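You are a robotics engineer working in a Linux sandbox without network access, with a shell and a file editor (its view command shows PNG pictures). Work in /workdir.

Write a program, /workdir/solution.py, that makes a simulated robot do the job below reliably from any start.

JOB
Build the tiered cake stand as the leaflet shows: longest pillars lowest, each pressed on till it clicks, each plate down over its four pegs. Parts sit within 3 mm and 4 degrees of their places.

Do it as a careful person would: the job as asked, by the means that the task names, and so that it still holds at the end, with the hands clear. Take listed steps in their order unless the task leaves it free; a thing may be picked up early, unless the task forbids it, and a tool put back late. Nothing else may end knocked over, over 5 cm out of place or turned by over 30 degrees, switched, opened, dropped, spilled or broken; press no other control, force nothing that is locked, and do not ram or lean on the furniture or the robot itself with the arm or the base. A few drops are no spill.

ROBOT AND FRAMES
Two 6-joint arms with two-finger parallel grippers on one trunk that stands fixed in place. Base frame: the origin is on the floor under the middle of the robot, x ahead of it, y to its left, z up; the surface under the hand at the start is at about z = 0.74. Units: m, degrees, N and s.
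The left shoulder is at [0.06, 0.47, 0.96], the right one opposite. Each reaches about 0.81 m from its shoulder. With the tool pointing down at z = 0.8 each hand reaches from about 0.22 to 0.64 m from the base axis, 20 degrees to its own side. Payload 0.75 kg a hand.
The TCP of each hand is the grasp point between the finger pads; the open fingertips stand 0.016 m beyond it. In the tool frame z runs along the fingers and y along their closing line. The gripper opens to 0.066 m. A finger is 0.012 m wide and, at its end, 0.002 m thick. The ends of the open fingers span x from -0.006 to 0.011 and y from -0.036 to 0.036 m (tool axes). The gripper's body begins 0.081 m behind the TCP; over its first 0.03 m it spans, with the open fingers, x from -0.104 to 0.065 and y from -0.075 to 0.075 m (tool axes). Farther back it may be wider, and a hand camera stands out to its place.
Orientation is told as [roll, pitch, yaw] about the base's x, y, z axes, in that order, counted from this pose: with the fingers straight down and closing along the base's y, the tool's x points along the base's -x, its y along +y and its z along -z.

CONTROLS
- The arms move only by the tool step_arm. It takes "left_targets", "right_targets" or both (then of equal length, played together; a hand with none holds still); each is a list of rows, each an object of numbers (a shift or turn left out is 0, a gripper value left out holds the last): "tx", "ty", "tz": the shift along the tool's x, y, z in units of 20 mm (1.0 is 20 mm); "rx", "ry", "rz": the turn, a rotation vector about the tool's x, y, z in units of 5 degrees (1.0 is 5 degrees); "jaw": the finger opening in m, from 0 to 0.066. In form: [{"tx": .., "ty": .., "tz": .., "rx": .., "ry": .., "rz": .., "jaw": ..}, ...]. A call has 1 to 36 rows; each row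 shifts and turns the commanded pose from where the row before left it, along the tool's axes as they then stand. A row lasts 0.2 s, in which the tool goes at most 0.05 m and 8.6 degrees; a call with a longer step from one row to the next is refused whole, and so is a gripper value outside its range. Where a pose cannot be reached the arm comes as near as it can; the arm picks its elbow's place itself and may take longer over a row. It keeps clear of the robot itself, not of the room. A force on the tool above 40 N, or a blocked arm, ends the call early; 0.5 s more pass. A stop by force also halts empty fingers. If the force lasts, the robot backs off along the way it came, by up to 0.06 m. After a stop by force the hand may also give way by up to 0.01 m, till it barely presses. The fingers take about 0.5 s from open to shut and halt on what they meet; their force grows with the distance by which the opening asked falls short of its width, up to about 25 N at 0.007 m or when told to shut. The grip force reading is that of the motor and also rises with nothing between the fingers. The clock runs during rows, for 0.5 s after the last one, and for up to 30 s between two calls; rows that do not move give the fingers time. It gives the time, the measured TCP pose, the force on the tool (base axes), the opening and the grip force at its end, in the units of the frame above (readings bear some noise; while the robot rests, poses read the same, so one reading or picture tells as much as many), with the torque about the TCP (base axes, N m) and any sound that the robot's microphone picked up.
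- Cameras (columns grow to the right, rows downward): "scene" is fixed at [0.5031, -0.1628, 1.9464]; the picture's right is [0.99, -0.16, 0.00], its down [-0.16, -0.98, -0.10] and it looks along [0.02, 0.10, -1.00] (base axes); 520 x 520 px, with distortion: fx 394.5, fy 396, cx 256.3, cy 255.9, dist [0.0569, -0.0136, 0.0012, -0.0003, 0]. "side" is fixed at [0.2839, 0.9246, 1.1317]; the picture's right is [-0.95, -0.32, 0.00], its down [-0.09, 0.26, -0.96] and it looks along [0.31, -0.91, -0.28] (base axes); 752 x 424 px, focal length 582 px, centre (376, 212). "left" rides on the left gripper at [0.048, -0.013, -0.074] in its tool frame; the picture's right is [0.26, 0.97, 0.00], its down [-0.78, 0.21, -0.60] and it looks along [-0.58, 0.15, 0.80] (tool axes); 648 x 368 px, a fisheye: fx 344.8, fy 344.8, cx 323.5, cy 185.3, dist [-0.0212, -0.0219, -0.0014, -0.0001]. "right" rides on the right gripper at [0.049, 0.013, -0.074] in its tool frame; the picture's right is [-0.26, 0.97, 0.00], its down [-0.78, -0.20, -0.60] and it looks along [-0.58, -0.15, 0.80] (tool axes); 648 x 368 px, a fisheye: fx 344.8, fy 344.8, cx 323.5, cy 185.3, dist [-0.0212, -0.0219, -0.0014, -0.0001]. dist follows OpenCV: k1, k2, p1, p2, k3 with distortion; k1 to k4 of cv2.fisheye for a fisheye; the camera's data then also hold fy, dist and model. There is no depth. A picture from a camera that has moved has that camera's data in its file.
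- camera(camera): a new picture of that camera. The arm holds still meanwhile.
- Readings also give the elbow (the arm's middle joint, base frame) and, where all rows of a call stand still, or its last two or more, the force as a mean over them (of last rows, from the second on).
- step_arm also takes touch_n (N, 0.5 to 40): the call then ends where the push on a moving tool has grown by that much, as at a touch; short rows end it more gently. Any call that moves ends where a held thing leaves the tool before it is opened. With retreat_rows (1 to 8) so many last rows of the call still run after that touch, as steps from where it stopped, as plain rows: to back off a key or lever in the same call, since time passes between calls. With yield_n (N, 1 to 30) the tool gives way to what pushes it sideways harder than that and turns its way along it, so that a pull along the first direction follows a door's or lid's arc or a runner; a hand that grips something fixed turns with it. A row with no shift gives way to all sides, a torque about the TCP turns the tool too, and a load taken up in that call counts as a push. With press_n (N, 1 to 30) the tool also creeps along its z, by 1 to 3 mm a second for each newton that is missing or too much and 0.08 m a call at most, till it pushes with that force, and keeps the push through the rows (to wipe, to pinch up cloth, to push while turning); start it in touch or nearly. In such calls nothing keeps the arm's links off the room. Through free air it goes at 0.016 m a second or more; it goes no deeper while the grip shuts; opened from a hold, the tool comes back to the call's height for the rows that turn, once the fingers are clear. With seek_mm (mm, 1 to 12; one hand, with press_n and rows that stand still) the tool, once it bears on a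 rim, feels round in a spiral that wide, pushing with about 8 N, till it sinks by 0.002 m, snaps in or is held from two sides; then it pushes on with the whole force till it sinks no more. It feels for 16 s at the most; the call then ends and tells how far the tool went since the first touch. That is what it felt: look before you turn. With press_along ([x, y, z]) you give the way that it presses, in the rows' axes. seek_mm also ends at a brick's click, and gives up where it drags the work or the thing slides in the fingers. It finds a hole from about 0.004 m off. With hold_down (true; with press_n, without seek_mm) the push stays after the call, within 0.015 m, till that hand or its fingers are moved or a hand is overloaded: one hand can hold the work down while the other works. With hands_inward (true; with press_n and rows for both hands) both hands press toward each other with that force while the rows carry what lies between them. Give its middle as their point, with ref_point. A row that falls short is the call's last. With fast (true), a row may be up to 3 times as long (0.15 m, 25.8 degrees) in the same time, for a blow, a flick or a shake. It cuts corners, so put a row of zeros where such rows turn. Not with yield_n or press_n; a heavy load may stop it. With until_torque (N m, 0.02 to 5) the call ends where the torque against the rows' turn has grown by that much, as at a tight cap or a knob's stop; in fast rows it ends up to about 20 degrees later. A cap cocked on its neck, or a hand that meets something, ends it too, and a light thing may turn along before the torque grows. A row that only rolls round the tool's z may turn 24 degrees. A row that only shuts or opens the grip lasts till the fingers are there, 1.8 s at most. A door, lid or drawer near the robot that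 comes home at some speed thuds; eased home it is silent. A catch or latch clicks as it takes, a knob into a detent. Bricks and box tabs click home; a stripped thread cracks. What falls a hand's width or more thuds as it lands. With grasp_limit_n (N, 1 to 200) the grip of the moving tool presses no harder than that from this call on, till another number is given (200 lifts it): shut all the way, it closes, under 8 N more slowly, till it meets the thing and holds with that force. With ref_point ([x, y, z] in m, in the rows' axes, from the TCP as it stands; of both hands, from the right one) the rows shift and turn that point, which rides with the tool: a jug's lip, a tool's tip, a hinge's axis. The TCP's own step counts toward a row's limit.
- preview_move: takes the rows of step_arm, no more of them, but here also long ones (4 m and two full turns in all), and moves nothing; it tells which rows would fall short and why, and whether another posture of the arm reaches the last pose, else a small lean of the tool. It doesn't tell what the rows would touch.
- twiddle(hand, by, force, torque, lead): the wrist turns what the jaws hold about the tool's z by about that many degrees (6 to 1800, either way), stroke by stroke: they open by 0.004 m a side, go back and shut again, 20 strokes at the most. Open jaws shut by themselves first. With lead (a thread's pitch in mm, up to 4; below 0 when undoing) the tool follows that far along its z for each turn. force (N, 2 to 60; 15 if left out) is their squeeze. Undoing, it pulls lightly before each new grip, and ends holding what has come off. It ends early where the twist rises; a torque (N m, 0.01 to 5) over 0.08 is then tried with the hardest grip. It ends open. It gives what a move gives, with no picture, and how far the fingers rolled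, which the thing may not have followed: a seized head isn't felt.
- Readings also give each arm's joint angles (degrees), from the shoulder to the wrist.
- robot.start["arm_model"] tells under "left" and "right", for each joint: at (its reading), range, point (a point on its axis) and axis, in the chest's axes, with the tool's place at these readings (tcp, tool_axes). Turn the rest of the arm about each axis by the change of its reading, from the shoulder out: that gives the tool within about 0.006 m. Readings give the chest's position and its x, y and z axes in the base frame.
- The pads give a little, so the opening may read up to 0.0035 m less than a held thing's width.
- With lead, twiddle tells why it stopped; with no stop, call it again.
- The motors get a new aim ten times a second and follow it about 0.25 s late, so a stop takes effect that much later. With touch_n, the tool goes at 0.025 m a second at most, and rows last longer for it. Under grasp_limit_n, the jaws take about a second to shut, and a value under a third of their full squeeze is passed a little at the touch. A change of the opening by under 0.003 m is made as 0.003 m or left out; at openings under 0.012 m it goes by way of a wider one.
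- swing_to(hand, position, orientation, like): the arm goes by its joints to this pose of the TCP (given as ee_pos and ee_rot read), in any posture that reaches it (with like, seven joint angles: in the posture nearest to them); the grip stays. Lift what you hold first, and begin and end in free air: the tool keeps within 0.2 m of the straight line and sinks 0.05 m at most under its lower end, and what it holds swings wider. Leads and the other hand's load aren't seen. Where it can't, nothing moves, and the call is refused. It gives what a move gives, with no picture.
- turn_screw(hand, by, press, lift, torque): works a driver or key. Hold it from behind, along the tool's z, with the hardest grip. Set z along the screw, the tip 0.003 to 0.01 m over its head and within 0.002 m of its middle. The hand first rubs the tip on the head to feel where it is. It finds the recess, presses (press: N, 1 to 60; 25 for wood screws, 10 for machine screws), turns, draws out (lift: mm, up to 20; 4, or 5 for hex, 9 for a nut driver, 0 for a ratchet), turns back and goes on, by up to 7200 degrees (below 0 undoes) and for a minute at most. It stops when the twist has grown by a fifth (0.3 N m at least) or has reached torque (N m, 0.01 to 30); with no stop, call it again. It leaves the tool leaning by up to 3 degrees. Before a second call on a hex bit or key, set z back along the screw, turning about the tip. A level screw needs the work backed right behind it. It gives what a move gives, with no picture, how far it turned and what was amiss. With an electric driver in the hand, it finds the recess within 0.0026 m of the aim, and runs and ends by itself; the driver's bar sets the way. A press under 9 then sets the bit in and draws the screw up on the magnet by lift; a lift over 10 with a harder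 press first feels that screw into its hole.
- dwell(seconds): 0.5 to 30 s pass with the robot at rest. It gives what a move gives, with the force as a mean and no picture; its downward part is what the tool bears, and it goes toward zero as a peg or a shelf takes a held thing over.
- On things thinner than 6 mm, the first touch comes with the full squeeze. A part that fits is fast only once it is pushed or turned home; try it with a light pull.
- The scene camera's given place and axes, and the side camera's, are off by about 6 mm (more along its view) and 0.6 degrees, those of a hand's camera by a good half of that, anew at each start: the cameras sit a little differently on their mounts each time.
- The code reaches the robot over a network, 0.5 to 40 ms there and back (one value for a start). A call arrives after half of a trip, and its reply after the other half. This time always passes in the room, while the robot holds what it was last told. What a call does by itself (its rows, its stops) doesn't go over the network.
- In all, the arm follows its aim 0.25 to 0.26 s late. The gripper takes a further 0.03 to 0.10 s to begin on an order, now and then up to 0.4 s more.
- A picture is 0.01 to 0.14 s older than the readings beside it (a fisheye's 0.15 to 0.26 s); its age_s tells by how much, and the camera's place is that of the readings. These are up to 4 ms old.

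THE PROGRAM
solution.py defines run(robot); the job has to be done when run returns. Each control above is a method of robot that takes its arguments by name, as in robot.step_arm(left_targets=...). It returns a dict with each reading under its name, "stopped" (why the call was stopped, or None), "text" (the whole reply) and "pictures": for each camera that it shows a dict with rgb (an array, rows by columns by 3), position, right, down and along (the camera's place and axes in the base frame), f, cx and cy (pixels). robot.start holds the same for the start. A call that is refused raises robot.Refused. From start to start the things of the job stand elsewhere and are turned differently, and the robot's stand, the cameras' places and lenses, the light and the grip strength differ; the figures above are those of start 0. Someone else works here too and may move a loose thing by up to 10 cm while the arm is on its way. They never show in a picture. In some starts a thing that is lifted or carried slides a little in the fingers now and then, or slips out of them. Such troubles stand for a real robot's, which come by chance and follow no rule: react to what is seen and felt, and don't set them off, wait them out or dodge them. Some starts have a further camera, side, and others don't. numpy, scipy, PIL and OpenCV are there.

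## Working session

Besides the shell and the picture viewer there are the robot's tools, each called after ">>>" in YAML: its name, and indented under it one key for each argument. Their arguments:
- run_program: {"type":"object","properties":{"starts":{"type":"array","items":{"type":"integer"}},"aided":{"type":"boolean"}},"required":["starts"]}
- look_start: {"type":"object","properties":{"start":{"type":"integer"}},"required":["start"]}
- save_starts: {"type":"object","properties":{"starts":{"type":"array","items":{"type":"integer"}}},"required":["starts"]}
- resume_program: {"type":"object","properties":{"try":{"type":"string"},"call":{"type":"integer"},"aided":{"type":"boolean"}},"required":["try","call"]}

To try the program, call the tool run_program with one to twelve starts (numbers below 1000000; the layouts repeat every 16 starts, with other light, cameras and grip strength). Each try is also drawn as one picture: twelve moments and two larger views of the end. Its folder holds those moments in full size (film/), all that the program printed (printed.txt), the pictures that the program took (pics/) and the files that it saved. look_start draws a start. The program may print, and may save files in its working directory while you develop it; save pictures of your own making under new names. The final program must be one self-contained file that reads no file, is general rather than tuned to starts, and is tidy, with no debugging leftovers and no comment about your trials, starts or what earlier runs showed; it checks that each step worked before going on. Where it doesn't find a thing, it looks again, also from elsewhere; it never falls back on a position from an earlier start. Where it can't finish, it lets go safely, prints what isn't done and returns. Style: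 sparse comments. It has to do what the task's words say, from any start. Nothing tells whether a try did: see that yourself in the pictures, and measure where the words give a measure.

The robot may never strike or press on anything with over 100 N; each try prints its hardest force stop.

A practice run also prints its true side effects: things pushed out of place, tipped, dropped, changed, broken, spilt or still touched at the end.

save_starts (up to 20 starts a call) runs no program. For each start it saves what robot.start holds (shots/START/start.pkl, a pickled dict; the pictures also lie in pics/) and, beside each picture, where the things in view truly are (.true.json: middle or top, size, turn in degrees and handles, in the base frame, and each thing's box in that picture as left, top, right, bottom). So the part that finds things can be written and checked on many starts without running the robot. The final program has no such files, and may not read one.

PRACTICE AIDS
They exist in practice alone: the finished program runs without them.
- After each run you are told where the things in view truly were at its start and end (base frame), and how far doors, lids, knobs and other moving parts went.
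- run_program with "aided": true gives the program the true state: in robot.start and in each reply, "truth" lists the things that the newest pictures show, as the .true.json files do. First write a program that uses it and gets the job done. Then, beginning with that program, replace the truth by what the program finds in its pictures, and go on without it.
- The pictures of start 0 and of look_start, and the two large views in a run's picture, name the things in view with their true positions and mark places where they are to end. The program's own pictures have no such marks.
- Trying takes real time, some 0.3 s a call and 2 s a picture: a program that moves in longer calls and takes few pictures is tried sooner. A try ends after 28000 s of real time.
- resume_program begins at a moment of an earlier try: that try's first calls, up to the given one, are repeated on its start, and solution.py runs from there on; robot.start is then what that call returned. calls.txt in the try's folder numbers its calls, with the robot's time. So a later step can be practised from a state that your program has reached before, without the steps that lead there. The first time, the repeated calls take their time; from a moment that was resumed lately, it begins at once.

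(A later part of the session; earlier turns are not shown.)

```bash
cd /workdir && cat m/e_pillars.py m/f_arm.py
```

```text
# ---------------------------------------------------------------- finding pillars

def outline_points(view, cylinders):
    """Points of a pillar's outline, with their pixels and outward normals."""
    M = along(cylinders[0, 3:6], cylinders[0, :3])
    eye = apply(inverse(M), view.eye)
    points, tangents = [], []
    for row in cylinders[1:]:
        bottom = (row[:3] - M[:3, 3]) @ M[:3, 2]
        count = int(np.clip(row[7] * view.focal[0] / norm(row[:3] - view.eye), 8, 40))
        for z in (bottom, bottom + row[6]):
            points.append(ring(row[7], count, z))
            tangents.append(ring(1, count, phase=np.pi / 2))
    heights = np.arange(0.014, cylinders[0, 6] - 0.008, 0.005)
    for sign in (1, -1):
        angle = np.arctan2(eye[1], eye[0]) + sign * np.arccos(min(1, SHAFT / np.hypot(eye[0], eye[1])))
        points.append(ring(SHAFT, 1, phase=angle) + heights[:, None] * UP)
        tangents.append(np.tile(UP, (len(heights), 1)))
    points, tangents = apply(M, np.vstack(points)), np.vstack(tangents) @ M[:3, :3].T
    pixels = view.project(points)
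    normals = unit(view.project(points + 1e-4 * tangents) - pixels)[:, ::-1] * [1, -1]
    ahead, behind = (np.isfinite(cylinder_hits(view.eye, view.rays(pixels + step * normals), cylinders))
                     for step in (0.3, -0.3))
    edge = ahead != behind
    return points[edge], pixels[edge], (normals * np.where(ahead, -1, 1)[:, None])[edge]


def edge_marks(view, pillar, others, reach):
    """Where the pillar's gold ends, and how many such points should show."""
    own = pillar.cylinders()
    points, pixels, normals = outline_points(view, own)
    beside = view.rays(pixels + 3 * normals)
    good = np.isinf(cylinder_hits(view.eye, beside, np.vstack([own, others])))
    good &= cylinder_hits(view.eye, view.rays(pixels), others) > norm(points - view.eye, axis=1)
    good &= view.shows(pixels) & view.shows(pixels + 3 * normals)
    points, pixels, normals = points[good], pixels[good], normals[good]
    if not len(points):
        return no_marks(), 0
    gold = np.clip(view.profiles(view.gold, pixels, normals, reach + 4), 0, 0.55)
    colour = np.stack([view.profiles(image, pixels, normals, reach + 4) for image in (view.red, view.green, view.blue)])
    drop = (gold[:, :-6] + gold[:, 1:-5] - gold[:, 5:-1] - gold[:, 6:]) / 2
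    steps = np.arange(-reach - 1, reach + 2)
    contrast = norm(colour[..., 2:-4] - colour[..., 4:-2], axis=0)
    merit = np.maximum(drop, 0) * np.sqrt(contrast) * np.exp(-0.5 * (steps / reach) ** 2)
    rows, rough = np.arange(len(points)), merit.argmax(1)
    at, height, inside = peak(contrast * (np.abs(steps - steps[rough][:, None]) <= 2))
    good = inside & (np.abs(at - rough) < 1.6) & (drop[rows, rough] > 0.13) & (height > 8)
    targets = (pixels * normals).sum(1) + at - reach - 1
    return Marks(apply(inverse(pillar.M), points[good]), normals[good], targets[good], np.full(good.sum(), 0.7),
                 np.ones(good.sum())), len(points)


def post_marks(view, plate, others, reach):
    """The outlines of the pillars that stand on a plate, as marks of the plate."""
    marks, pillars = [], plate.pillars()
    for pillar in pillars:
        own, _ = edge_marks(view, pillar, np.vstack([others, solids(p for p in pillars if p is not pillar)]), reach)
        marks.append(own._replace(points=apply(inverse(plate.M) @ pillar.M, own.points), sigmas=2 * own.sigmas,
                                  swell=0 * own.swell))
    return joined(marks)


def fit_part(part, views, find, pivot, sigmas, reaches):
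    """Moves a part onto the marks that find gives; sigmas tell how freely it shifts and turns in the pivot's axes.

    Gives the share of the marks that were found.
    """
    T, first = free_twists(pivot[:3, :3].T, pivot[:3, 3]), inverse(pivot) @ part.M
    x, stiffness = np.zeros(6), np.diag(1 / np.square(sigmas))
    for reach in reaches:
        found = [find(view, reach) for view in views]
        for _ in range(2):
            A, b, near = stiffness.copy(), stiffness @ x, 0
            for view, (marks, _) in zip(views, found):
                errors, slopes = view.misses(marks, part.M)
                J, w = slopes @ T, 0.3 * soft_weights(errors, marks.sigmas * reach / 3)
                A, b = A + J.T @ (J * w[:, None]), b + J.T @ (w * errors)
                near += (np.abs(errors) < 0.8 + marks.sigmas).sum()
            x = x - np.linalg.solve(A, b)
            part.M = pivot @ pose(spin(x[3:]), x[:3]) @ first
    return near / (sum(count for _, count in found) + 10)


def fit_loose(pillar, views, others, reaches=(8, 5, 3), height=0.003):
    if pillar.standing:
        pillar.M, sigmas = pose(p=pillar.M[:3, 3]), [0.005, 0.005, height, 0.003, 0.003, 1e-4]
    else:
        pillar.M, sigmas = along(pillar.M[:3, 2], pillar.M[:3, 3]), [0.005, height, 0.007, 23 * height, 0.15, 1e-4]
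    return fit_part(pillar, views, lambda view, reach: edge_marks(view, pillar, others, reach),
                    pose(pillar.M[:3, :3], pillar.middle), sigmas, reaches)


def fit_hanging(plate, view):
    """Fits a plate whose knob may have slid and turned between the pads."""
    def find(view, reach):
        (rim, count), (spots, spot_count) = (marks(view, plate, solids([]), reach) for marks in (rim_marks, spot_marks))
        return joined([rim._replace(sigmas=1.5 * rim.sigmas), spots]), count + 2 * spot_count

    z = plate.M[:3, 2]
    x = unit(np.cross(view.tool[:3, 1], z))
    pivot = pose(np.stack([x, np.cross(z, x), z], 1), apply(plate.M, 0.01 * UP))
    return fit_part(plate, [view], find, pivot, [0.0015, 0.0005, 0.003, *rad([0.3, 1.2, 1.5])], (14, 8, 5, 4))


def edge_field(view, spread):
    """Strength and way of the sharp colour edges, as the cosine and sine of twice their normal's angle."""
    slopes = np.array([np.gradient(image) for image in (view.red, view.green, view.blue)])
    yy, xx, xy = (slopes[:, 0] ** 2).sum(0), (slopes[:, 1] ** 2).sum(0), slopes.prod(1).sum(0)
    scale = cv2.dilate(xx + yy, np.ones((3, 3))) + 16
    return [np.pad((cv2.GaussianBlur(image, (0, 0), spread) - 0.7 * cv2.GaussianBlur(image, (0, 0), 6))[1:-1, 1:-1], 1)
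            for image in ((xx - yy) / scale, 2 * xy / scale)]


def arc_points(view, M, arcs, step=0.0):
    """Points on arcs (radius, height, half angle, count) round M's z, centred on the side facing the camera."""
    facing = np.arctan2(*apply(inverse(M), view.eye)[1::-1]) + step
    return apply(M, np.vstack([ring(radius, 1, z, facing + angle) for radius, z, half, count in arcs
                               for angle in rad(np.linspace(-half, half, count))]))


def arc_scores(view, field, M, arcs, shifts):
    """How well arcs lie along edges under each shift."""
    points = arc_points(view, M, arcs)
    tx, ty = unit(view.project(arc_points(view, M, arcs, 0.01)) - view.project(points)).T
    pixels = view.project(points + shifts[:, None])
    return ((ty ** 2 - tx ** 2) * sample(field[0], pixels) - 2 * tx * ty * sample(field[1], pixels)).mean(1)


def lattice(spans, steps):
    return np.array(list(itertools.product(*(np.arange(-span, span + 1e-9, step) for span, step in zip(spans, steps)))))


def fit_top(view, first, spans, leans):
    """The best score and pose for the top of a held pillar, within spans (mm) of the pose first."""
    y = view.tool[:3, 1]
    ray = unit(np.cross(np.cross(y, view.eye - first[:3, 3]), y))
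    rings = [(COLLAR, 0, 174, 30), (0.0025, 0.008, 158, 8), (PEG_RADIUS, 0.0055, 165, 12), (PEG_RADIUS, 0, 60, 9)]

    def search(field, M, spans, steps, leans, count):
        shifts = lattice(spans, steps) @ [np.cross(y, ray), y, ray] / 1000
        poses = [M @ pose(rot(1, lean)) for lean in rad(leans)]
        scores = np.array([arc_scores(view, field, M, rings, shifts) for M in poses])
        for _ in range(count):
            lean, shift = np.unravel_index(scores.argmax(), scores.shape)
            yield scores.max(), moved(poses[lean], shifts[shift])
            scores[:, norm(shifts - shifts[shift], axis=1) < 0.003] = -1

    rough, fine = edge_field(view, 2.0), edge_field(view, 0.8)
    return max((fit for _, M in search(rough, first, spans, (0.65, 0.6, 2.5), leans, 4)
                for fit in search(fine, M, (1.2, 0.75, 2.5), (0.2, 0.15, 0.5), (0, -4, 4), 1)), key=lambda fit: fit[0])


def fit_held(pillar, view):
    """Fits a pillar that may have slid and turned between the pads: first its top, then its foot. Gives a score."""
    y, body = view.tool[:3, 1], pillar.body
    axis, top = unit(pillar.M[:3, 2] - y * (pillar.M[:3, 2] @ y)), apply(pillar.M, UP * body)
    first = pose(np.stack([np.cross(y, axis), y, axis], 1), top - y * ((top - view.tool[:3, 3]) @ y))
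    score, head = fit_top(view, first, (5.2, 1.8, 5), (0, -8, 8))
    if score < 0.3:
        score, head = fit_top(view, first, (26, 1.8, 15), np.arange(-32, 33, 8))

    field = edge_field(view, 0.8)
    turns = rad(lattice((6, 20), (0.3, 0.25))) + [0, turn_between(first, head)[1]]
    turned = Rotation.from_rotvec(np.pad(turns, ((0, 0), (0, 1))) @ first[:3, :3].T)
    foot = pose(first[:3, :3], head[:3, 3] - body * axis)
    shifts = body * (axis - turned.apply(axis))
    inner, outer = (np.clip(sample(view.gold, view.project(arc_points(view, foot, [(radius, 0, 60, 15)]) + shifts[:, None])), 0, 0.5)
                    for radius in (COLLAR - 0.001, COLLAR + 0.001))
    scores = arc_scores(view, field, foot, [(COLLAR, 0, 75, 21), (COLLAR, 0.003, 60, 9)], shifts) + (inner - 1.5 * outer).mean(1)
    likely = np.exp(-(turns[:, 0] / rad(3)) ** 2) + np.exp(-((turns[:, 1] - turn_between(first, head)[1]) / rad(12)) ** 2)
    best = np.argmax(scores + 0.15 * likely)
    pillar.M = pose(turned[best].as_matrix() @ foot[:3, :3], foot[:3, 3] + shifts[best])
    pillar.notes = [np.degrees(turns[best]).round(1), scores[best].round(2)]  # DEV
    return score


def explain(view, evidence, mask):
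    return np.where(cv2.dilate(mask, np.ones((5, 5))) > 0, np.minimum(evidence, 0), evidence)


def gold_evidence(view, plates, pillars=()):
    """Above zero for gold that these things don't explain, below zero where no pillar can be."""
    evidence = np.clip((view.gold - 0.33) / 0.1, -1.5, 1)
    known = view.silhouette(solids(pillars))
    for plate in plates:
        rows = plate.cylinders()
        face = view.silhouette(upright(plate.M, [(0, 0, 0, 0, plate.shape.white - 0.003)]))
        known |= view.silhouette(rows[:1]) & ~face | view.silhouette(np.vstack([rows[1:], solids(plate.pillars())]))
    return explain(view, evidence, known) * view.free


def support(pillar, views, evidences):
    """The evidence within the pillar's outlines: its sum, and its mean."""
    masks = [view.silhouette(pillar.cylinders()) & view.free for view in views]
    total = sum(float(evidence[mask > 0].sum()) for mask, evidence in zip(masks, evidences))
    return total, total / (sum(int(mask.sum()) for mask in masks) + 200)


def find_pillars(views, plates, known, low, high):
    """The pillars that lie or stand within a box, the clearest first."""
    step, turns = 0.003, rad(np.arange(0, 180, 10))
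    grid = np.stack(np.meshgrid(np.arange(low[0], high[0], step), np.arange(low[1], high[1], step)), -1)
    floor = floor_at(plates, grid)
    layers = [np.dstack([grid, floor + z]) for z in (0.012, 0.025, 0.038)]
    pixels = [view.project(np.array(layers)) for view in views]
    shown = [view.shows(at) for view, at in zip(views, pixels)]
    y, x = np.mgrid[-9:10, -9:10] * step
    bars = [(np.abs(x * np.cos(a) + y * np.sin(a)) < 0.024) & (np.abs(y * np.cos(a) - x * np.sin(a)) < 0.007)
            for a in turns]
    evidences = [gold_evidence(view, plates, known) for view in views]
    found, tried = [], np.zeros((2,) + grid.shape[:2], bool)
    for _ in range(30):
        hull = sum(sample(cv2.blur(e, (3, 3)), at) * seen for e, at, seen in zip(evidences, pixels, shown))
        hull = (hull / (sum(shown) + 1.0)).astype(np.float32)
        lying = np.array([cv2.filter2D(hull[0], -1, bar / bar.sum()) for bar in bars])
        scores = np.array([cv2.blur(hull.mean(0), (3, 3)), lying.max(0)]) * ~tried
        if scores.max() < 0.15:
            break
        others, trials = solids([*known, *found, *(p for plate in plates for p in plate.pillars())]), []
        best = np.unravel_index(scores.argmax(), scores.shape)[1:]
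        distance = norm(grid - grid[best], axis=-1)
        for kind, score in enumerate(scores * (distance < 0.016)):
            at = np.unravel_index(score.argmax(), score.shape)
            if score[at] < 0.5 * scores.max():
                continue
            tried[kind] |= norm(grid - grid[at], axis=-1) < 0.012
            axis = ring(1, 1, phase=turns[lying[:, at[0], at[1]].argmax()])[0]
            for tier, body in enumerate(PILLAR_BODY):
                starts = [pose(p=[*grid[at], floor[at]])] if kind == 0 else [
                    along(way * axis, layers[0][at] + axis * (slide - way * body / 2))
                    for way in (1, -1) for slide in np.arange(-0.024, 0.025, 0.006)]
                pillars = sorted((Pillar(tier, M) for M in starts), key=lambda p: -support(p, views, evidences)[0])
                trials += {round(p.M[:3, 2] @ axis): p for p in pillars[::-1]}.values()
        shares = [fit_loose(pillar, views, others) for pillar in trials]
        sums = [support(pillar, views, evidences) for pillar in trials]
        merits = np.array([total * (0.5 + share) for (total, _), share in zip(sums, shares)])
        best = merits.argmax()
        trials[best].note = (round(scores.max(), 2), round(shares[best], 2), round(sums[best][1], 2), sorted([int(t * (0.5 + s)) for (t, _), s in zip(sums, shares)])[::-1][:3])  # DEV
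        if shares[best] > 0.3 and sums[best][1] > 0.3:
            found.append(trials[best])
            found[-1].rivals = list(zip(merits / merits[best], trials))
            evidences = [explain(view, e, view.silhouette(found[-1].cylinders())) for view, e in zip(views, evidences)]
        else: REJ.append(trials[best])  # DEV
    return found
REJ = []  # DEV


# ---------------------------------------------------------------- moving the arms

STIFFNESS = np.array([43, 265, 227, 10, 37, 10.0])
SAFE_LOW, SAFE_HIGH = rad([-100, -70, 29, -150, 13, -170]), rad([100, 65.5, 150, 150, 120, 170])
PARKED = rad([-10, -20, 90, 0, 100, 0])
NIMBLE = np.array([0.12, 0, 0, 1, 1, 1])
WIDE = 0.066


class Link:
    """The robot, its latest readings and the sounds heard."""

    def __init__(self, robot):
        self.robot, self.readings, self.heard = robot, robot.start, ""

    def call(self, control, **arguments):
        self.readings = getattr(self.robot, control)(**arguments)
        self.heard += str(self.readings.get("heard") or "")
        LOG.call(control, arguments, self.readings)  # DEV
        return self.readings["stopped"]

    def picture(self, camera):
        reply = self.robot.camera(camera=camera)
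        LOG.call("camera", dict(camera=camera), reply)  # DEV
        return View(reply["pictures"][camera])

    def tool(self, side):
        turn = Rotation.from_euler("xyz", self.readings[side + "_ee_rot"], degrees=True)
        return pose(turn.as_matrix() @ DOWN_POSE, self.readings[side + "_ee_pos"])


def row_between(A, B):
    step = np.r_[(inverse(A) @ B)[:3, 3] / 0.02, np.degrees(turn_between(A, B)) / 5]
    return dict(zip(("tx", "ty", "tz", "rx", "ry", "rz"), map(float, step)))


class Arm:
    """Steers by joint angles, allowing for the joints' errors, friction and give."""

    def __init__(self, link, tracker, side):
        self.link, self.tracker, self.side = link, tracker, side
        self.command = self.q
        self.lags = rad([[-0.2, -0.25, -0.4, -0.1, -0.05, -0.1], [0.05, 1.25, 0.25, 0.3, 0.3, 0.1]])
        self.pushing, self.in_step = np.zeros(6), False
        self.jaw = WIDE
        self.part, self.hold = None, None
        self.lens = View(link.robot.start["pictures"][side])

    def posture(self, M):
        """The joint readings that go with a pose read from the motors."""
        rough = rad(self.link.readings[self.side + "_joint angles"])[[0, 1, 3, 4, 5, 6]]
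        return min(postures(self.side, M), key=lambda q: np.abs(q - rough).sum(), default=rough)

    @property
    def q(self):
        return self.posture(self.link.tool(self.side))

    @property
    def opening(self):
        return self.link.readings[self.side + "_opening"]

    @property
    def gap(self):
        """How far apart the fingers stand; the pads give when they grip."""
        return self.opening + (0.005 if self.part else 0)

    @property
    def empty(self):
        return self.opening < 0.006

    @property
    def support(self):
        return self.link.readings[self.side + "_contact_force"][2]

    @property
    def bears(self):
        """Whether the hand rests on something, by more than friction can explain."""
        return self.support > 12

    @property
    def load(self):
        return self.part.mass if self.part else 0.0

    def tool_at(self, q):
        return self.tracker.slack(self.side, forward(self.side, q + self.tracker.joint_error(self.side, q, self.load)))

    @property
    def tool(self):
        return self.tool_at(self.q)

    def solve(self, M, leeway=0.0):
        """The joint readings at which the tool truly has this pose, or None."""
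        for q in postures(self.side, self.tracker.slack(self.side, M, -1))[:1]:
            q = q - self.tracker.joint_error(self.side, q, self.load)
            if np.all(q > SAFE_LOW - leeway) and np.all(q < SAFE_HIGH + leeway):
                return q
        return None

    def give(self, q, force):
        """How far beyond q the joints must be sent for the tool to push with this force."""
        M, axes, points = chain(self.side, q)
        return np.cross(axes, M[:3, 3] - points) @ (force + 9.81 * self.load * UP) / STIFFNESS

    def send(self, aims, speed=0.04, **options):
        rows = []
        for aim in aims:
            aim = np.clip(aim, JOINT_LOW + rad(0.5), JOINT_HIGH - rad(0.5))
            for count in itertools.count(1):
                poses = [forward(self.side, q) for q in np.linspace(self.command, aim, count + 1)]
                steps = [row_between(A, B) for A, B in zip(poses, poses[1:])]
                sizes = np.array([list(step.values()) for step in steps])
                if norm(sizes[:, :3], axis=1).max() * 0.02 < speed and norm(sizes[:, 3:], axis=1).max() < 1.65:
                    break
            rows += [dict(step, jaw=float(self.jaw)) for step in steps]
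            self.command = aim
        for first in range(0, len(rows), 36):
            stopped = self.link.call("step_arm", **{self.side + "_targets": rows[first:first + 36]}, **options)
            if stopped:
                self.command, self.pushing, self.in_step = self.q - self.lags.mean(0), np.zeros(6), False
                raise Trouble("the %s arm was stopped: %s" % (self.side, stopped))

    def get_in_step(self):
        """Rows are relative, so after a stop the commanded pose has to be set outright."""
        if not self.in_step:
            M = forward(self.side, self.command)
            angles = Rotation.from_matrix(M[:3, :3] @ DOWN_POSE).as_euler("xyz", degrees=True)
            self.in_step = not self.link.call("swing_to", hand=self.side, position=M[:3, 3].tolist(), orientation=angles.tolist(),
                                              like=np.insert(np.degrees(self.command), 2, 0).tolist())

    def follow(self, path, force=np.zeros(3), rest=2, speed=0.04, learn=True):
        """Takes the joints along a path. A joint trails its aim by a lag that depends on the way it goes."""
        at = self.q
        lag, way, aims = at - self.command + self.pushing, np.zeros(6), []
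        for goal in path:
            turning = np.abs(goal - at) > rad([0.02, 0.02, 0.03, 0.08, 0.06, 0.15])
            way = np.where(turning, np.sign(goal - at), way)
            lag = np.where(turning, np.where(way > 0, *self.lags), lag)
            at = np.where(turning, goal, at)
            self.pushing = self.give(at, force)
            aims.append(at - lag + self.pushing)
        self.send(aims + aims[-1:] * rest, speed)
        if learn and np.abs(self.q - at)[:3].max() > rad(1.3): LOG.say("  OFF", len(LOG.calls), self.side, np.degrees(self.q - at).round(1), self.tool[:3, 3].round(3))  # DEV
        if learn and not self.bears:
            miss = np.clip(self.q - at, -rad(0.8), rad(0.8)) * np.abs(way)
            self.lags += miss * np.where([way > 0, way < 0], 0.55, 0.25)

    def line_to(self, M, step=0.008):
        start = self.tool
        shift, turn = M[:3, 3] - start[:3, 3], turn_between(start, M)
        count = int(np.ceil(max(norm(shift) / step, norm(turn) / rad(4), 1)))
        path = [self.solve(pose(start[:3, :3] @ spin(turn * t), start[:3, 3] + shift * t), rad(4))
                for t in np.arange(1, count + 1) / count]
        if any(q is None for q in path) or np.abs(np.diff([self.q] + path, axis=0)).max() > rad(25):
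            raise Trouble("the %s arm cannot go there" % self.side)
        return path

    def glide(self, M, step=0.008, **options):
        self.follow(self.line_to(M, step), **options)

    def miss(self, M):
        return norm((self.tool - M)[:3, 3] * [1, 1, 0.6])

    def trim(self, M, tolerance):
        for _ in range(4):
            if self.bears or self.miss(M) < tolerance:
                break
            self.glide(M, rest=1)

    def align(self, M, marks):
        """Brings points of the tool straight over their places at pose M, with the joints that stick least."""
        for _ in range(5):
            miss = (apply(M, marks) - apply(self.tool, marks))[:, :2]
            if norm(miss, axis=1).max() < 0.0006:
                break
            tool, axes, points = chain(self.side, self.q)
            J = np.vstack([np.cross(axes, mark - points).T[:2] for mark in apply(tool, marks)]) * NIMBLE
            step = NIMBLE * (J.T @ np.linalg.solve(J @ J.T + 2e-4 * np.eye(len(J)), miss.ravel()))
            self.send([self.command + np.clip(step, -rad(1), rad(1))] * 3)

    def sink(self, height):
        """Goes on down to a height, leaving the joints to trail as they do."""
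        path = self.line_to(moved(self.tool, UP * min(height - self.tool[2, 3], -0.001)), 0.003)
        self.send(np.array(path + path[-1:]) + self.command - self.q)

    def press(self, forces):
        """Pushes straight down with each force in turn, yielding it with the depth reached."""
        start, command, steer = self.tool, self.command, np.zeros(6)
        M, axes, points = chain(self.side, self.q)
        slopes = twists(axes, points - M[:3, 3])
        for force in forces:
            now = self.tool
            drift = np.r_[(start - now)[:2, 3], 0, now[:3, :3] @ turn_between(now, start)]
            steer += np.linalg.solve(slopes, drift * [0.7, 0.7, 0, 1, 1, 0.5])
            self.send([command - force * slopes[2] / STIFFNESS + steer] * 3)
            yield force, start[2, 3] - self.tool[2, 3]

    def relax(self):
        """Lets go of all push without moving."""
        self.pushing = np.zeros(6)
        self.send([self.q - self.lags.mean(0)] * 2, speed=0.015)

    def set_jaw(self, jaw):
        self.jaw = jaw
        self.send([self.command])

    def grip(self, part):
        """Notes how a part lies in the hand; a pillar's own axes are turned to face the fingers."""
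        self.part, self.hold = part, inverse(part.M) @ self.tool
        if isinstance(part, Pillar):
            self.hold = pose(rot(2, -heading_of(self.hold))) @ self.hold

    @property
    def carried(self):
        return self.tool @ inverse(self.hold)

    def picture(self):
        view = self.link.picture(self.side)
        view.side, view.jaw, view.load = self.side, self.gap, self.load
        view.q = self.posture(view.M @ inverse(self.tracker.mounts[self.side]))
        return view

    def field(self):
        """What the camera can see past the fingers and their load, as a view in the tool's axes."""
        self.lens.M = self.tracker.mount(self.side)
        self.lens.hide_fingers(np.eye(4), self.gap if self.part else WIDE, 14)
        self.lens.free[:12] = 0
        if self.part:
            self.lens.hide(self.part.cylinders(inverse(self.hold)))
        return self.lens
```

```bash
cd /workdir && cat m/h_look.py m/g_table.py m/z_dev.py t/hang.py t/build.py
```

```text
# ---------------------------------------------------------------- looking about

class Surveyor:
    """Swings the arms about and keeps the world in line with what the cameras show."""

    def __init__(self, robot):
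        self.link = Link(robot)
        self.tracker = Tracker({side: inverse(self.link.tool(side)) @ camera_pose(robot.start["pictures"][side])
                                for side in SIDES})
        self.plates = self.tracker.plates
        self.world = World(self.plates)
        self.arms = [Arm(self.link, self.tracker, side) for side in SIDES]
        self.scene_shift, self.thorough = np.zeros(3), False

    def park(self, arm):
        if np.abs(arm.q - PARKED).max() > rad(6):
            arm.follow(self.world.route(arm, PARKED) if self.world.leaflet else [PARKED])
        arm.get_in_step()

    def swing(self, arm, q):
        for other in self.arms:
            if other is not arm:
                self.park(other)
        arm.follow(self.world.route(arm, q))
        arm.get_in_step()

    def swing_over(self, arm, M):
        q = arm.solve(self.world.hover(arm, M), rad(1.2))
        if q is None:
            raise Trouble("the %s arm cannot get above its goal" % arm.side)
        self.swing(arm, q)

    def rise(self, arm):
        arm.glide(self.world.hover(arm, arm.tool))

    def read(self, arm, view):
        """Tracks the plates that a picture shows."""
        self.tracker.begin(view)
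        held = arm.part.cylinders(view.tool @ inverse(arm.hold)) if arm.part else solids([])
        view.hide(held)
        plates = [plate for plate in [self.world.top, *self.world.spare] if plate is not arm.part]
        view.shown = {}
        for plate in sorted(plates, key=lambda plate: norm(view.project(plate.M[:3, 3]) - view.centre)):
            view.note = None  # DEV
            view.shown[plate] = self.tracker.track(view, plate, np.vstack([self.world.obstacles(plate, arm.part), held]))
            if view.shown[plate] is not None: LOG.say("  track", len(LOG.calls), view.shown[plate], view.note, "doubt %.1f" % (1e3 * self.tracker.doubt(view, plate, np.array([plate.shape.pegs, 0, 0]))), "slack", (self.tracker.x[self.tracker._arm(view.side)][18:21] * 1e3).round(1))  # DEV
        return view

    def look(self, arm):
        LOG.snap(self, "look")  # DEV
        return self.read(arm, arm.picture())

    def viewpoints(self, arm, aim):
        camera = self.tracker.mount(arm.side)
        for distance, heading, (tilt, roll) in itertools.product(
                (0.23, 0.31), range(0, 360, 30), ((0, 0), (12, 0), (15, 180), (30, 180), (45, 180))):
            R = tool_axes(*rad([heading, tilt, roll]))
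            M = pose(R, aim - R @ apply(camera, unit(np.array([0, -0.2, 1])) * distance))
            q = arm.solve(M)
            if q is not None:
                yield M, q

    def sighting(self, arm, targets):
        """A function of the tool's pose: the ways from the targets to the camera, and how well each shows."""
        field, blockers = arm.field(), self.world.obstacles(arm.part)

        def sight(M):
            to = apply(M, field.eye) - targets
            ways, distances = unit(to), norm(to, axis=1)
            clear = cylinder_hits(apply(M, field.eye), -ways, blockers) > distances - 0.02
            shown = field.shows(field.project(apply(inverse(M), targets)))
            return ways, clear * shown * np.clip((ways[:, 2] - 0.35) / 0.3, 0, 1) * np.minimum(0.26 / distances, 1) ** 2

        return sight

    def cover(self, arm, targets, weights, views, count, enough=0.0, near=None):
        """Adds up to count views, each showing as many targets as it can from a side not yet seen."""
        sight, points = self.sighting(arm, targets), laden_points(arm)
        for _ in range(count):
            earlier = [sight(view.tool) for view in views]
            need, aims = weights * np.prod([np.ones(len(targets))] + [1 - 0.6 * seen for _, seen in earlier], 0), []
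            while len(aims) < 4 and need.max() > 0:
                group = norm(targets - targets[need.argmax()], axis=1) < 0.13
                aims.append(np.average(targets[group], 0, need[group]))
                need = need * ~group
            options, start = [], arm.q
            for M, q in itertools.chain(*(self.viewpoints(arm, aim) for aim in aims + [np.average(targets, 0, weights)])):
                ways, gain = sight(M)
                for before, seen in earlier:
                    gain = gain * (1 - seen * (0.4 + 0.55 * np.exp(-(norm(ways - before, axis=1) / 0.5) ** 2)))
                effort = 0.08 * strain(q) + (0.06 * np.abs(q - start).max() if near is None else 0.15 * norm(q - near))
                if arm.part:
                    effort += 8 * max(EDGE_MARGIN - self.world.table.at(self.world.table.inside, [M[:3, 3]])[0], 0)
                options.append((gain @ weights * np.exp(-effort), M, q))
            options.sort(key=lambda option: -option[0])
            gain, q = next(((gain, q) for gain, M, q in options if self.world.swing_room(arm, M, points) > 0.015
                            and self.world.off_wall(M, points) > 0.01), (0, None))
            if gain <= enough:
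                break
            self.swing(arm, q)
            views.append(self.look(arm))
            LOG.say(" view", arm.side, "gain %.1f of %.0f" % (gain, weights.sum()), np.degrees(q).round())  # DEV
        return views

    def view_of(self, arm, targets, views, near=None):
        return self.cover(arm, targets, np.ones(len(targets)), views, 1, near=near)

    def outline_of(self, plate):
        return apply(plate.M, np.vstack([ring(plate.shape.white, 8), plate.pegs + UP * PEG_HEIGHT, plate.holes]))

    def locate(self, arm, plate, views, limit, point=np.zeros(3)):
        """Takes more pictures until a point of the plate is known to within a limit."""
        for taken in range(5):
            seen = any(view.shown[plate] for view in views)
            if seen and (taken == 4 or self.tracker.doubt(views[-1], plate, point) < limit):
                return views
            if taken == 3 and not seen:
                break
            self.view_of(arm, self.outline_of(plate), views)
        raise Trouble("the %s is not where it was" % plate.shape.name)

    def overview(self):
        """Finds the plates roughly in the scene camera's picture, and gives that picture."""
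        for arm in self.arms:
            self.park(arm)
        scene = self.link.picture("scene")
        scene.M, scene.middles = moved(scene.M, self.scene_shift), {}
        for plate in [self.world.top, *self.world.spare]:
            height = plate.M[2, 3] if plate.seat is not None else TABLE + (0.013 if plate.level else 0.018)
            discs = find_discs(scene, plate.shape, height, [0.55, 0], 0.6)
            if plate.unsettled and not plate.placed:
                home = self.world.homes(plate)[0][:3, 3]
                discs += find_discs(scene, plate.shape, home[2], home, 0.07)
            if not discs:
                raise Trouble("the %s is not to be seen" % plate.shape.name)
            middle = scene.middles[plate] = max(discs, key=lambda disc: disc[0])[1]
            if plate.M is None or norm(middle - plate.M[:3, 3]) > 0.015:
                turn = 0 if plate.M is None else np.arctan2(plate.M[1, 0], plate.M[0, 0])
                doubts = (0.008, rad(5)) if plate.unsettled else (0.002, rad(0.15))
                self.tracker.expect(plate, pose(rot(2, turn), middle), 0.015, *doubts, 1.0)
                plate.turn_known = False
            else:
                self.tracker.loosen(plate, 0.002, rad(2))
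        if self.world.leaflet is None:
            self.world.find_bounds()
        return scene

    def glints(self, scene):
        """Points at which the scene camera shows something small and golden or bright; in a thorough search, all."""
        bright = cv2.morphologyEx(scene.red, cv2.MORPH_TOPHAT, np.ones((11, 11))) > 70
        points = Table.GRID.reshape(-1, 3) + 0.02 * UP
        points = points[(points[:, 0] > 0.24) & (points[:, 0] < self.world.leaflet[0] - 0.02) & (np.abs(points[:, 1]) < 0.7)]
        pixels = scene.project(points)
        covered = cv2.dilate(scene.silhouette(solids(self.plates)), np.ones((9, 9)))
        found = (sample(cv2.blur(scene.gold, (2, 2)), pixels) > 0.4) | (sample(bright.astype(float), pixels) > 0.9)
        found &= scene.shows(pixels) & (sample(covered, pixels) == 0)
        return np.vstack([thinned(points[found], 0.03)] + [thinned(points, 0.06)] * self.thorough)

    def missing(self):
        """How many pillars of each length are not accounted for."""
        return [4 - len(plate.filled) - sum(pillar.tier == plate.level for pillar in self.world.loose)
                for plate in self.plates[:3]]

    def sort_out(self):
        """Gives the least certain pillars another length as long as one length is there too often."""
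        loose = self.world.loose
        while True:
            missing = self.missing()
            swaps = [(merit, index, rival) for index, pillar in enumerate(loose) for merit, rival in pillar.rivals
                     if missing[pillar.tier] < 0 < missing[rival.tier] and merit > 0.85]
            if not swaps:
                return
            _, index, rival = max(swaps, key=lambda swap: swap[0])
            loose[index] = rival

    def on_half(self, arm, points):
        return SIDES[arm.side] * (self.plates[0].M[1, 3] - points[..., 1]) > 0

    def scan(self, arm, glints):
        """Pictures of one arm's half of the table; the first one shows a whole plate."""
        plates = [plate for plate in self.world.spare if self.on_half(arm, plate.M[:3, 3])] + [self.world.top]
        outlines, glints = [self.outline_of(plate) for plate in plates], glints[self.on_half(arm, glints)]
        views = self.view_of(arm, outlines[0], [])
        targets = np.vstack([glints, *outlines])
        self.cover(arm, targets, np.where(np.arange(len(targets)) < len(glints), 1, 0.45), views, 6, 2.5)
        for plate in plates:
            self.locate(arm, plate, views, 0.004)
        return views

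    def search(self, arm, views):
        """Finds the loose pillars on one arm's half of the table, looking again at those seen poorly."""
        world, way = self.world, SIDES[arm.side]
        known = [pillar for pillar in world.loose if not self.on_half(arm, pillar.middle)]
        box = np.sort([[0.24, self.plates[0].M[1, 3] + way * 0.03], [world.leaflet[0], -way * 0.72]], 0)
        for more in (3, 0):
            LOG.quiet = True  # DEV
            for view in views:
                self.read(arm, view)
            LOG.quiet = False  # DEV
            found, count = find_pillars(views, self.plates, known, *box), len(views)
            world.loose = known + found
            LOG.say("found", " ".join("%d%s(%.3f %.3f %.3f|%.2f)" % (p.tier, "S" if p.standing else "L", *p.middle, p.note[3][0] / p.note[3][1]) for p in found))  # DEV
            ends = np.array([apply(pillar.M, UP * z) for pillar in found for z in (0.003, pillar.body)])
            if not found or len(self.cover(arm, ends, np.ones(len(ends)), views, more, 1 + 0.08 * len(ends))) == count:
                break

    def survey(self, arms):
        scene = self.overview()
        glints = self.glints(scene)
        for arm, views in reversed([(arm, self.scan(arm, glints)) for arm in arms]):
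            self.search(arm, views)
        self.sort_out()
        if self.world.table is None:
            self.scene_shift = np.mean([plate.M[:3, 3] - middle for plate, middle in scene.middles.items()], 0)
            scene.M = moved(scene.M, self.scene_shift)
            self.world.table = Table(scene, self.plates)

    def confirm(self, arm, pillar, pick):
        """Checks from near the picking pose that a pillar is where it was. Tells if nothing new lies beside it."""
        targets = apply(pillar.M, np.vstack([ring(COLLAR, 4, pillar.body * t) for t in (0, 0.5, 1.1)]))
        hover, before, views = self.world.hover(arm, pick), Pillar(pillar.tier, pillar.M), []
        for first in (True, False):
            if first and pillar.standing and self.sighting(arm, targets)(hover)[1][4:].mean() > 0.45:
                self.swing_over(arm, pick)
                views.append(self.look(arm))
            elif not self.view_of(arm, targets, views, arm.solve(hover, rad(4))):
                return True
            view, pillar.M = views[-1], before.M
            share = fit_loose(pillar, [view], self.world.obstacles(pillar), (12, 8, 5, 3), 0.0007)
            LOG.say("  confirm %d share %.2f" % (len(LOG.calls), share), ((pillar.middle - before.middle) * 1e3).round(1))  # DEV
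            if share > (0.45 if first else 0.35) and norm(pillar.middle - before.middle) < 0.012:
                strange = (gold_evidence(view, self.plates, self.world.loose) > 0.5).astype(np.uint8)
                beside = view.silhouette(upright(pose(p=pillar.middle), [(0, 0, -0.01, 0.03, 0.07)]))
                return (cv2.erode(strange, np.ones((11, 11))) & beside).sum() < 60
        raise Trouble("a %s pillar is not where it was" % PILLAR_NAMES[pillar.tier])


# ---------------------------------------------------------------- the table

class Table:
    """A map from the scene camera of how far each spot lies inside the table, on bare wood and on a tray."""
    STEP = 0.005
    XS, YS = np.arange(0.1, 0.95, STEP), np.arange(-0.9, 0.9, STEP)
    GRID = np.stack(np.broadcast_arrays(XS[:, None], YS, TABLE), -1)

    def __init__(self, scene, plates):
        pixels = scene.project(self.GRID)
        red, green, blue = (np.log(sample(cv2.medianBlur(image, 3), pixels) + 6)
                            for image in (scene.red, scene.green, scene.blue))
        middles = np.array([plate.M[:2, 3] for plate in plates])
        gaps = [norm(self.GRID[..., :2] - plate.M[:2, 3], axis=-1) - plate.shape.radius for plate in plates]
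        hue = 1.6 * green - blue - 0.6 * red
        hue -= np.percentile(hue[(gaps[0] > 0.015) & (gaps[0] < 0.04)], 65)
        across = (self.YS > middles[:, 1].min() - 0.29) & (self.YS < middles[:, 1].max() + 0.22)
        profile = np.percentile((np.clip(hue, -0.15, 0.03) + 0.2 * green)[:, across], 60, axis=1)
        rise = ndimage.gaussian_filter1d(profile, 1.5, order=1) * (self.XS > 0.24) * (self.XS < middles[0, 0] - 0.08)
        self.front = self.XS[rise.argmax()]
        top = (self.XS[:, None] > self.front) & across
        wood = (np.abs(hue) < 0.075) & (np.min(gaps[1:], 0) > 0.008) | (gaps[0] < 0.012)
        wood = ndimage.binary_opening(wood, np.ones((3, 3)))
        patches, _ = ndimage.label(wood)
        wood = ~ndimage.binary_opening(~wood | (np.bincount(patches.ravel())[patches] < 200), np.ones((9, 9)))
        self.inside, self.on_wood, self.on_tray = (
            self.STEP * ndimage.distance_transform_edt(mask) for mask in (top, wood | ~top, ~wood & top))

    def at(self, chart, points):
        return sample(chart, ((np.asarray(points)[..., :2] - self.GRID[0, 0, :2]) / self.STEP)[..., ::-1])
import pickle, os, time, copy, traceback  # DEV
class Log:  # DEV
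    def __init__(s): s.calls=[]; s.snaps=[]; s.lines=[]; s.t0=time.process_time(); s.first=0; s.stop=None  # DEV
    def call(s,control,args,r):  # DEV
        r=dict(r); r['pictures']={k:{a:b for a,b in v.items() if a!='rgb'} for k,v in (r.get('pictures') or {}).items()}  # DEV
        s.calls.append(dict(name=control,args=args,r=r))  # DEV
    quiet=False  # DEV
    def say(s,*a): s.quiet or s.lines.append(' '.join(map(str,a)).replace('np.float64','').replace('np.int64',''))  # DEV
    def miss(s,arm,M): s.say('    miss',len(s.calls),((arm.tool-M)[:3,3]*1e3).round(1),'%.1f'%np.degrees(norm(turn_between(arm.tool,M))))  # DEV
    def drop(s,arm,where):  # DEV
        if OPT.get('drop') and OPT['drop'][0]==where:  # DEV
            o=OPT.pop('drop')  # DEV
            if len(o)>1: arm.glide(moved(arm.tool,o[1]))  # DEV
            arm.set_jaw(0.045); arm.set_jaw(0); raise Trouble('test drop')  # DEV
    def trouble(s,t):  # DEV
        s.say('TROUBLE',len(s.calls),t); s.ntrouble=getattr(s,'ntrouble',0)+1  # DEV
        if s.ntrouble>=OPT.get('troubles',99): raise SystemExit  # DEV
    def snap(s,b,kind):  # DEV
        def part(p): return None if p is None else (('plate',p.level) if isinstance(p,Plate) else dict(vars(p),rivals=[]))  # DEV
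        st=dict(kind=kind,n=len(s.calls),x=b.tracker.x,P=b.tracker.P,mounts=b.tracker.mounts,plates=[{k:v for k,v in vars(p).items() if k!='shape'} for p in b.plates],loose=[dict(vars(p),rivals=[]) for p in b.world.loose],world={k:v for k,v in vars(b.world).items() if k not in('plates','loose','table')},arms=[dict({k:v for k,v in vars(a).items() if k not in('link','tracker','lens','part')},part=part(a.part)) for a in b.arms],job={k:v for k,v in vars(b).items() if k not in('link','tracker','plates','world','arms','stale')},stale=[a.side for a in getattr(b,'stale',[])])  # DEV
        s.snaps.append(copy.deepcopy(st)); s.table=vars(b.world.table) if b.world.table else None  # DEV
        if kind=='step':  # DEV
            s.say('STEP',len(s.calls),'clock',b.link.readings['clock'],'cpu %.0f'%(time.process_time()-s.t0)); s.save()  # DEV
            if sum(t['kind']=='step' for t in s.snaps)>OPT.get('steps',999): raise SystemExit  # DEV
    def restore(s,b,st,table):  # DEV
        st=copy.deepcopy(st); b.tracker.x,b.tracker.P,b.tracker.mounts=st['x'],st['P'],st['mounts']  # DEV
        def pillar(d): p=Pillar(d['tier'],d['M']); vars(p).update(d); return p  # DEV
        for p,d in zip(b.plates,st['plates']): vars(p).update(d)  # DEV
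        b.world.loose=[pillar(d) for d in st['loose']]; vars(b.world).update(st['world']); vars(b).update(st['job']); b.stale=[a for a in b.arms if a.side in st['stale']]  # DEV
        if table: b.world.table=Table.__new__(Table); vars(b.world.table).update(table)  # DEV
        for a,d in zip(b.arms,st['arms']): vars(a).update(d); a.part=None if d['part'] is None else b.plates[d['part'][1]] if isinstance(d['part'],tuple) else pillar(d['part'])  # DEV
    def start(s,b):  # DEV
        s.begin=dict(b.link.robot.start,pictures={k:{a:c for a,c in v.items() if a!='rgb'} for k,v in b.link.robot.start['pictures'].items()})  # DEV
        if OPT.get('resume'):  # DEV
            L=pickle.load(open('/workdir/runs/%s/log.pkl'%OPT['resume'][0],'rb')); n=OPT['resume'][1]  # DEV
            s.restore(b,[t for t in L['snaps'] if t['n']==n and t['kind']=='step'][0],L['table']); s.calls=L['calls'][:n]; s.first=n; s.begin=L['begin']  # DEV
            b.link.readings=[c['r'] for c in s.calls if c['name']!='camera'][-1]  # DEV
    def save(s):  # DEV
        pickle.dump(dict(calls=s.calls,snaps=s.snaps,table=getattr(s,'table',None),begin=s.begin,first=s.first),open('log.pkl','wb')); open('log.txt','w').write('\n'.join(s.lines)+'\n')  # DEV
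LOG=Log()  # DEV
OPT={}  # DEV
exec(open('/workdir/t/dbg.py').read())
ims=[]
def case(run,L,n):
    side=list(L['calls'][n-1]['r']['pictures'])[0]
    m=max(i for i in range(n) if L['calls'][i]['name']=='step_arm' and side+'_targets' in L['calls'][i]['args'] and L['calls'][i]['args'][side+'_targets'][-1]['jaw']>0)+2
    k=max(t['n'] for t in L['snaps'] if t['n']<m and t['kind']=='look')+1
    b,arm,v=relook(run,L,k); plate=b.world.spare[0]
    b.link.readings=L['calls'][m-1]['r']; arm.grip(plate); arm.jaw=0
    b.link.readings=[c['r'] for c in L['calls'][:n] if c['name']!='camera'][-1]
    p=pic(run,L,n); b.link.robot.camera=lambda camera:dict(pictures={camera:p})
    v=arm.picture(); b.tracker.begin(v); plate.M=arm.carried
    return b,arm,plate,v
show=[a for a in sys.argv[1:] if ':' in a]
for d in sorted(glob.glob('/workdir/runs/'+os.environ.get('R','0[23][0-9]')+'_*')):
    for l in open(d+'/log.txt'):
        w=l.split()
        if w[:1]!=['hang']: continue
        run,L=openrun(d.split('/')[-1]); n=int(w[1]); tag='%s:%d'%(run,n)
        if show and tag not in show: continue
        b,arm,plate,v=case(run,L,n); M0=plate.M; s=fit_hanging(plate,v); D=inverse(M0)@plate.M
        t=[t for t in L['calls'][n-1]['r'].get('truth',[]) if ('','large','medium cake','small')[plate.level] in t['name']][0]
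        rim,c=rim_marks(v,plate,solids([]),4); sp,sc=spot_marks(v,plate,solids([]),4)
        print(tag,plate.level,'%.2f'%s,len(rim.targets),c,len(sp.targets)//2,sc,((plate.M-M0)[:3,3]*1e3).round(1),np.degrees(turn_between(M0,plate.M)).round(1),'tilt %.1f'%np.degrees(np.arccos(plate.M[2,2])),t['tilt'],'err',((plate.M[:3,3]-[*t['centre'][:2],t['foot_top_z'][0]+0.005])*1e3).round(1))
        if show:
            im=draw(v,b)
            for mk,col in ((rim,(0,0,255)),(sp,(255,0,255))):
                P=v.project(apply(plate.M,mk.points)); Q=P+mk.normals*(mk.targets-(P*mk.normals).sum(1))[:,None]
                for a in Q: cv2.circle(im,tuple(a.round().astype(int).tolist()),1,col,-1)
            ims.append(im)
if ims: sheet(ims,2)
import glob,sys,re
s=''.join(open(f).read() for f in sorted(glob.glob('/workdir/m/*.py')))
if len(sys.argv)>1 and sys.argv[1]=='final':
    s=s.replace('    try:  # DEV\n        builder.build()\n','    builder.build()\n')
    s=''.join(l for l in s.splitlines(True) if not l.rstrip().endswith('# DEV')).rstrip()+'\n'
else:
    opt=eval('dict(%s)'%(sys.argv[1] if len(sys.argv)>1 else ''))
    s+='OPT.update(%r)\n'%opt
    s=s.replace('raise SystemExit','raise Halt').replace('    finally: LOG.save()','    except Halt: pass\n    finally: LOG.save()')+'class Halt(BaseException): pass\n'
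    if 'resume' in opt:
        s=s.replace('    builder = Builder(robot)\n','''    L=pickle.load(open('/workdir/runs/%s/log.pkl'%OPT['resume'][0],'rb'))
    robot.start.update({k:v for k,v in L['begin'].items() if k!='pictures'}); robot.start['pictures']={k:dict(v,rgb=np.zeros((368,648,3),np.uint8)) for k,v in L['begin']['pictures'].items()}
    builder = Builder(robot)\n''')
compile(s,'solution.py','exec'); open('/workdir/solution.py','w').write(s); print(len(s.splitlines()),'lines')
```

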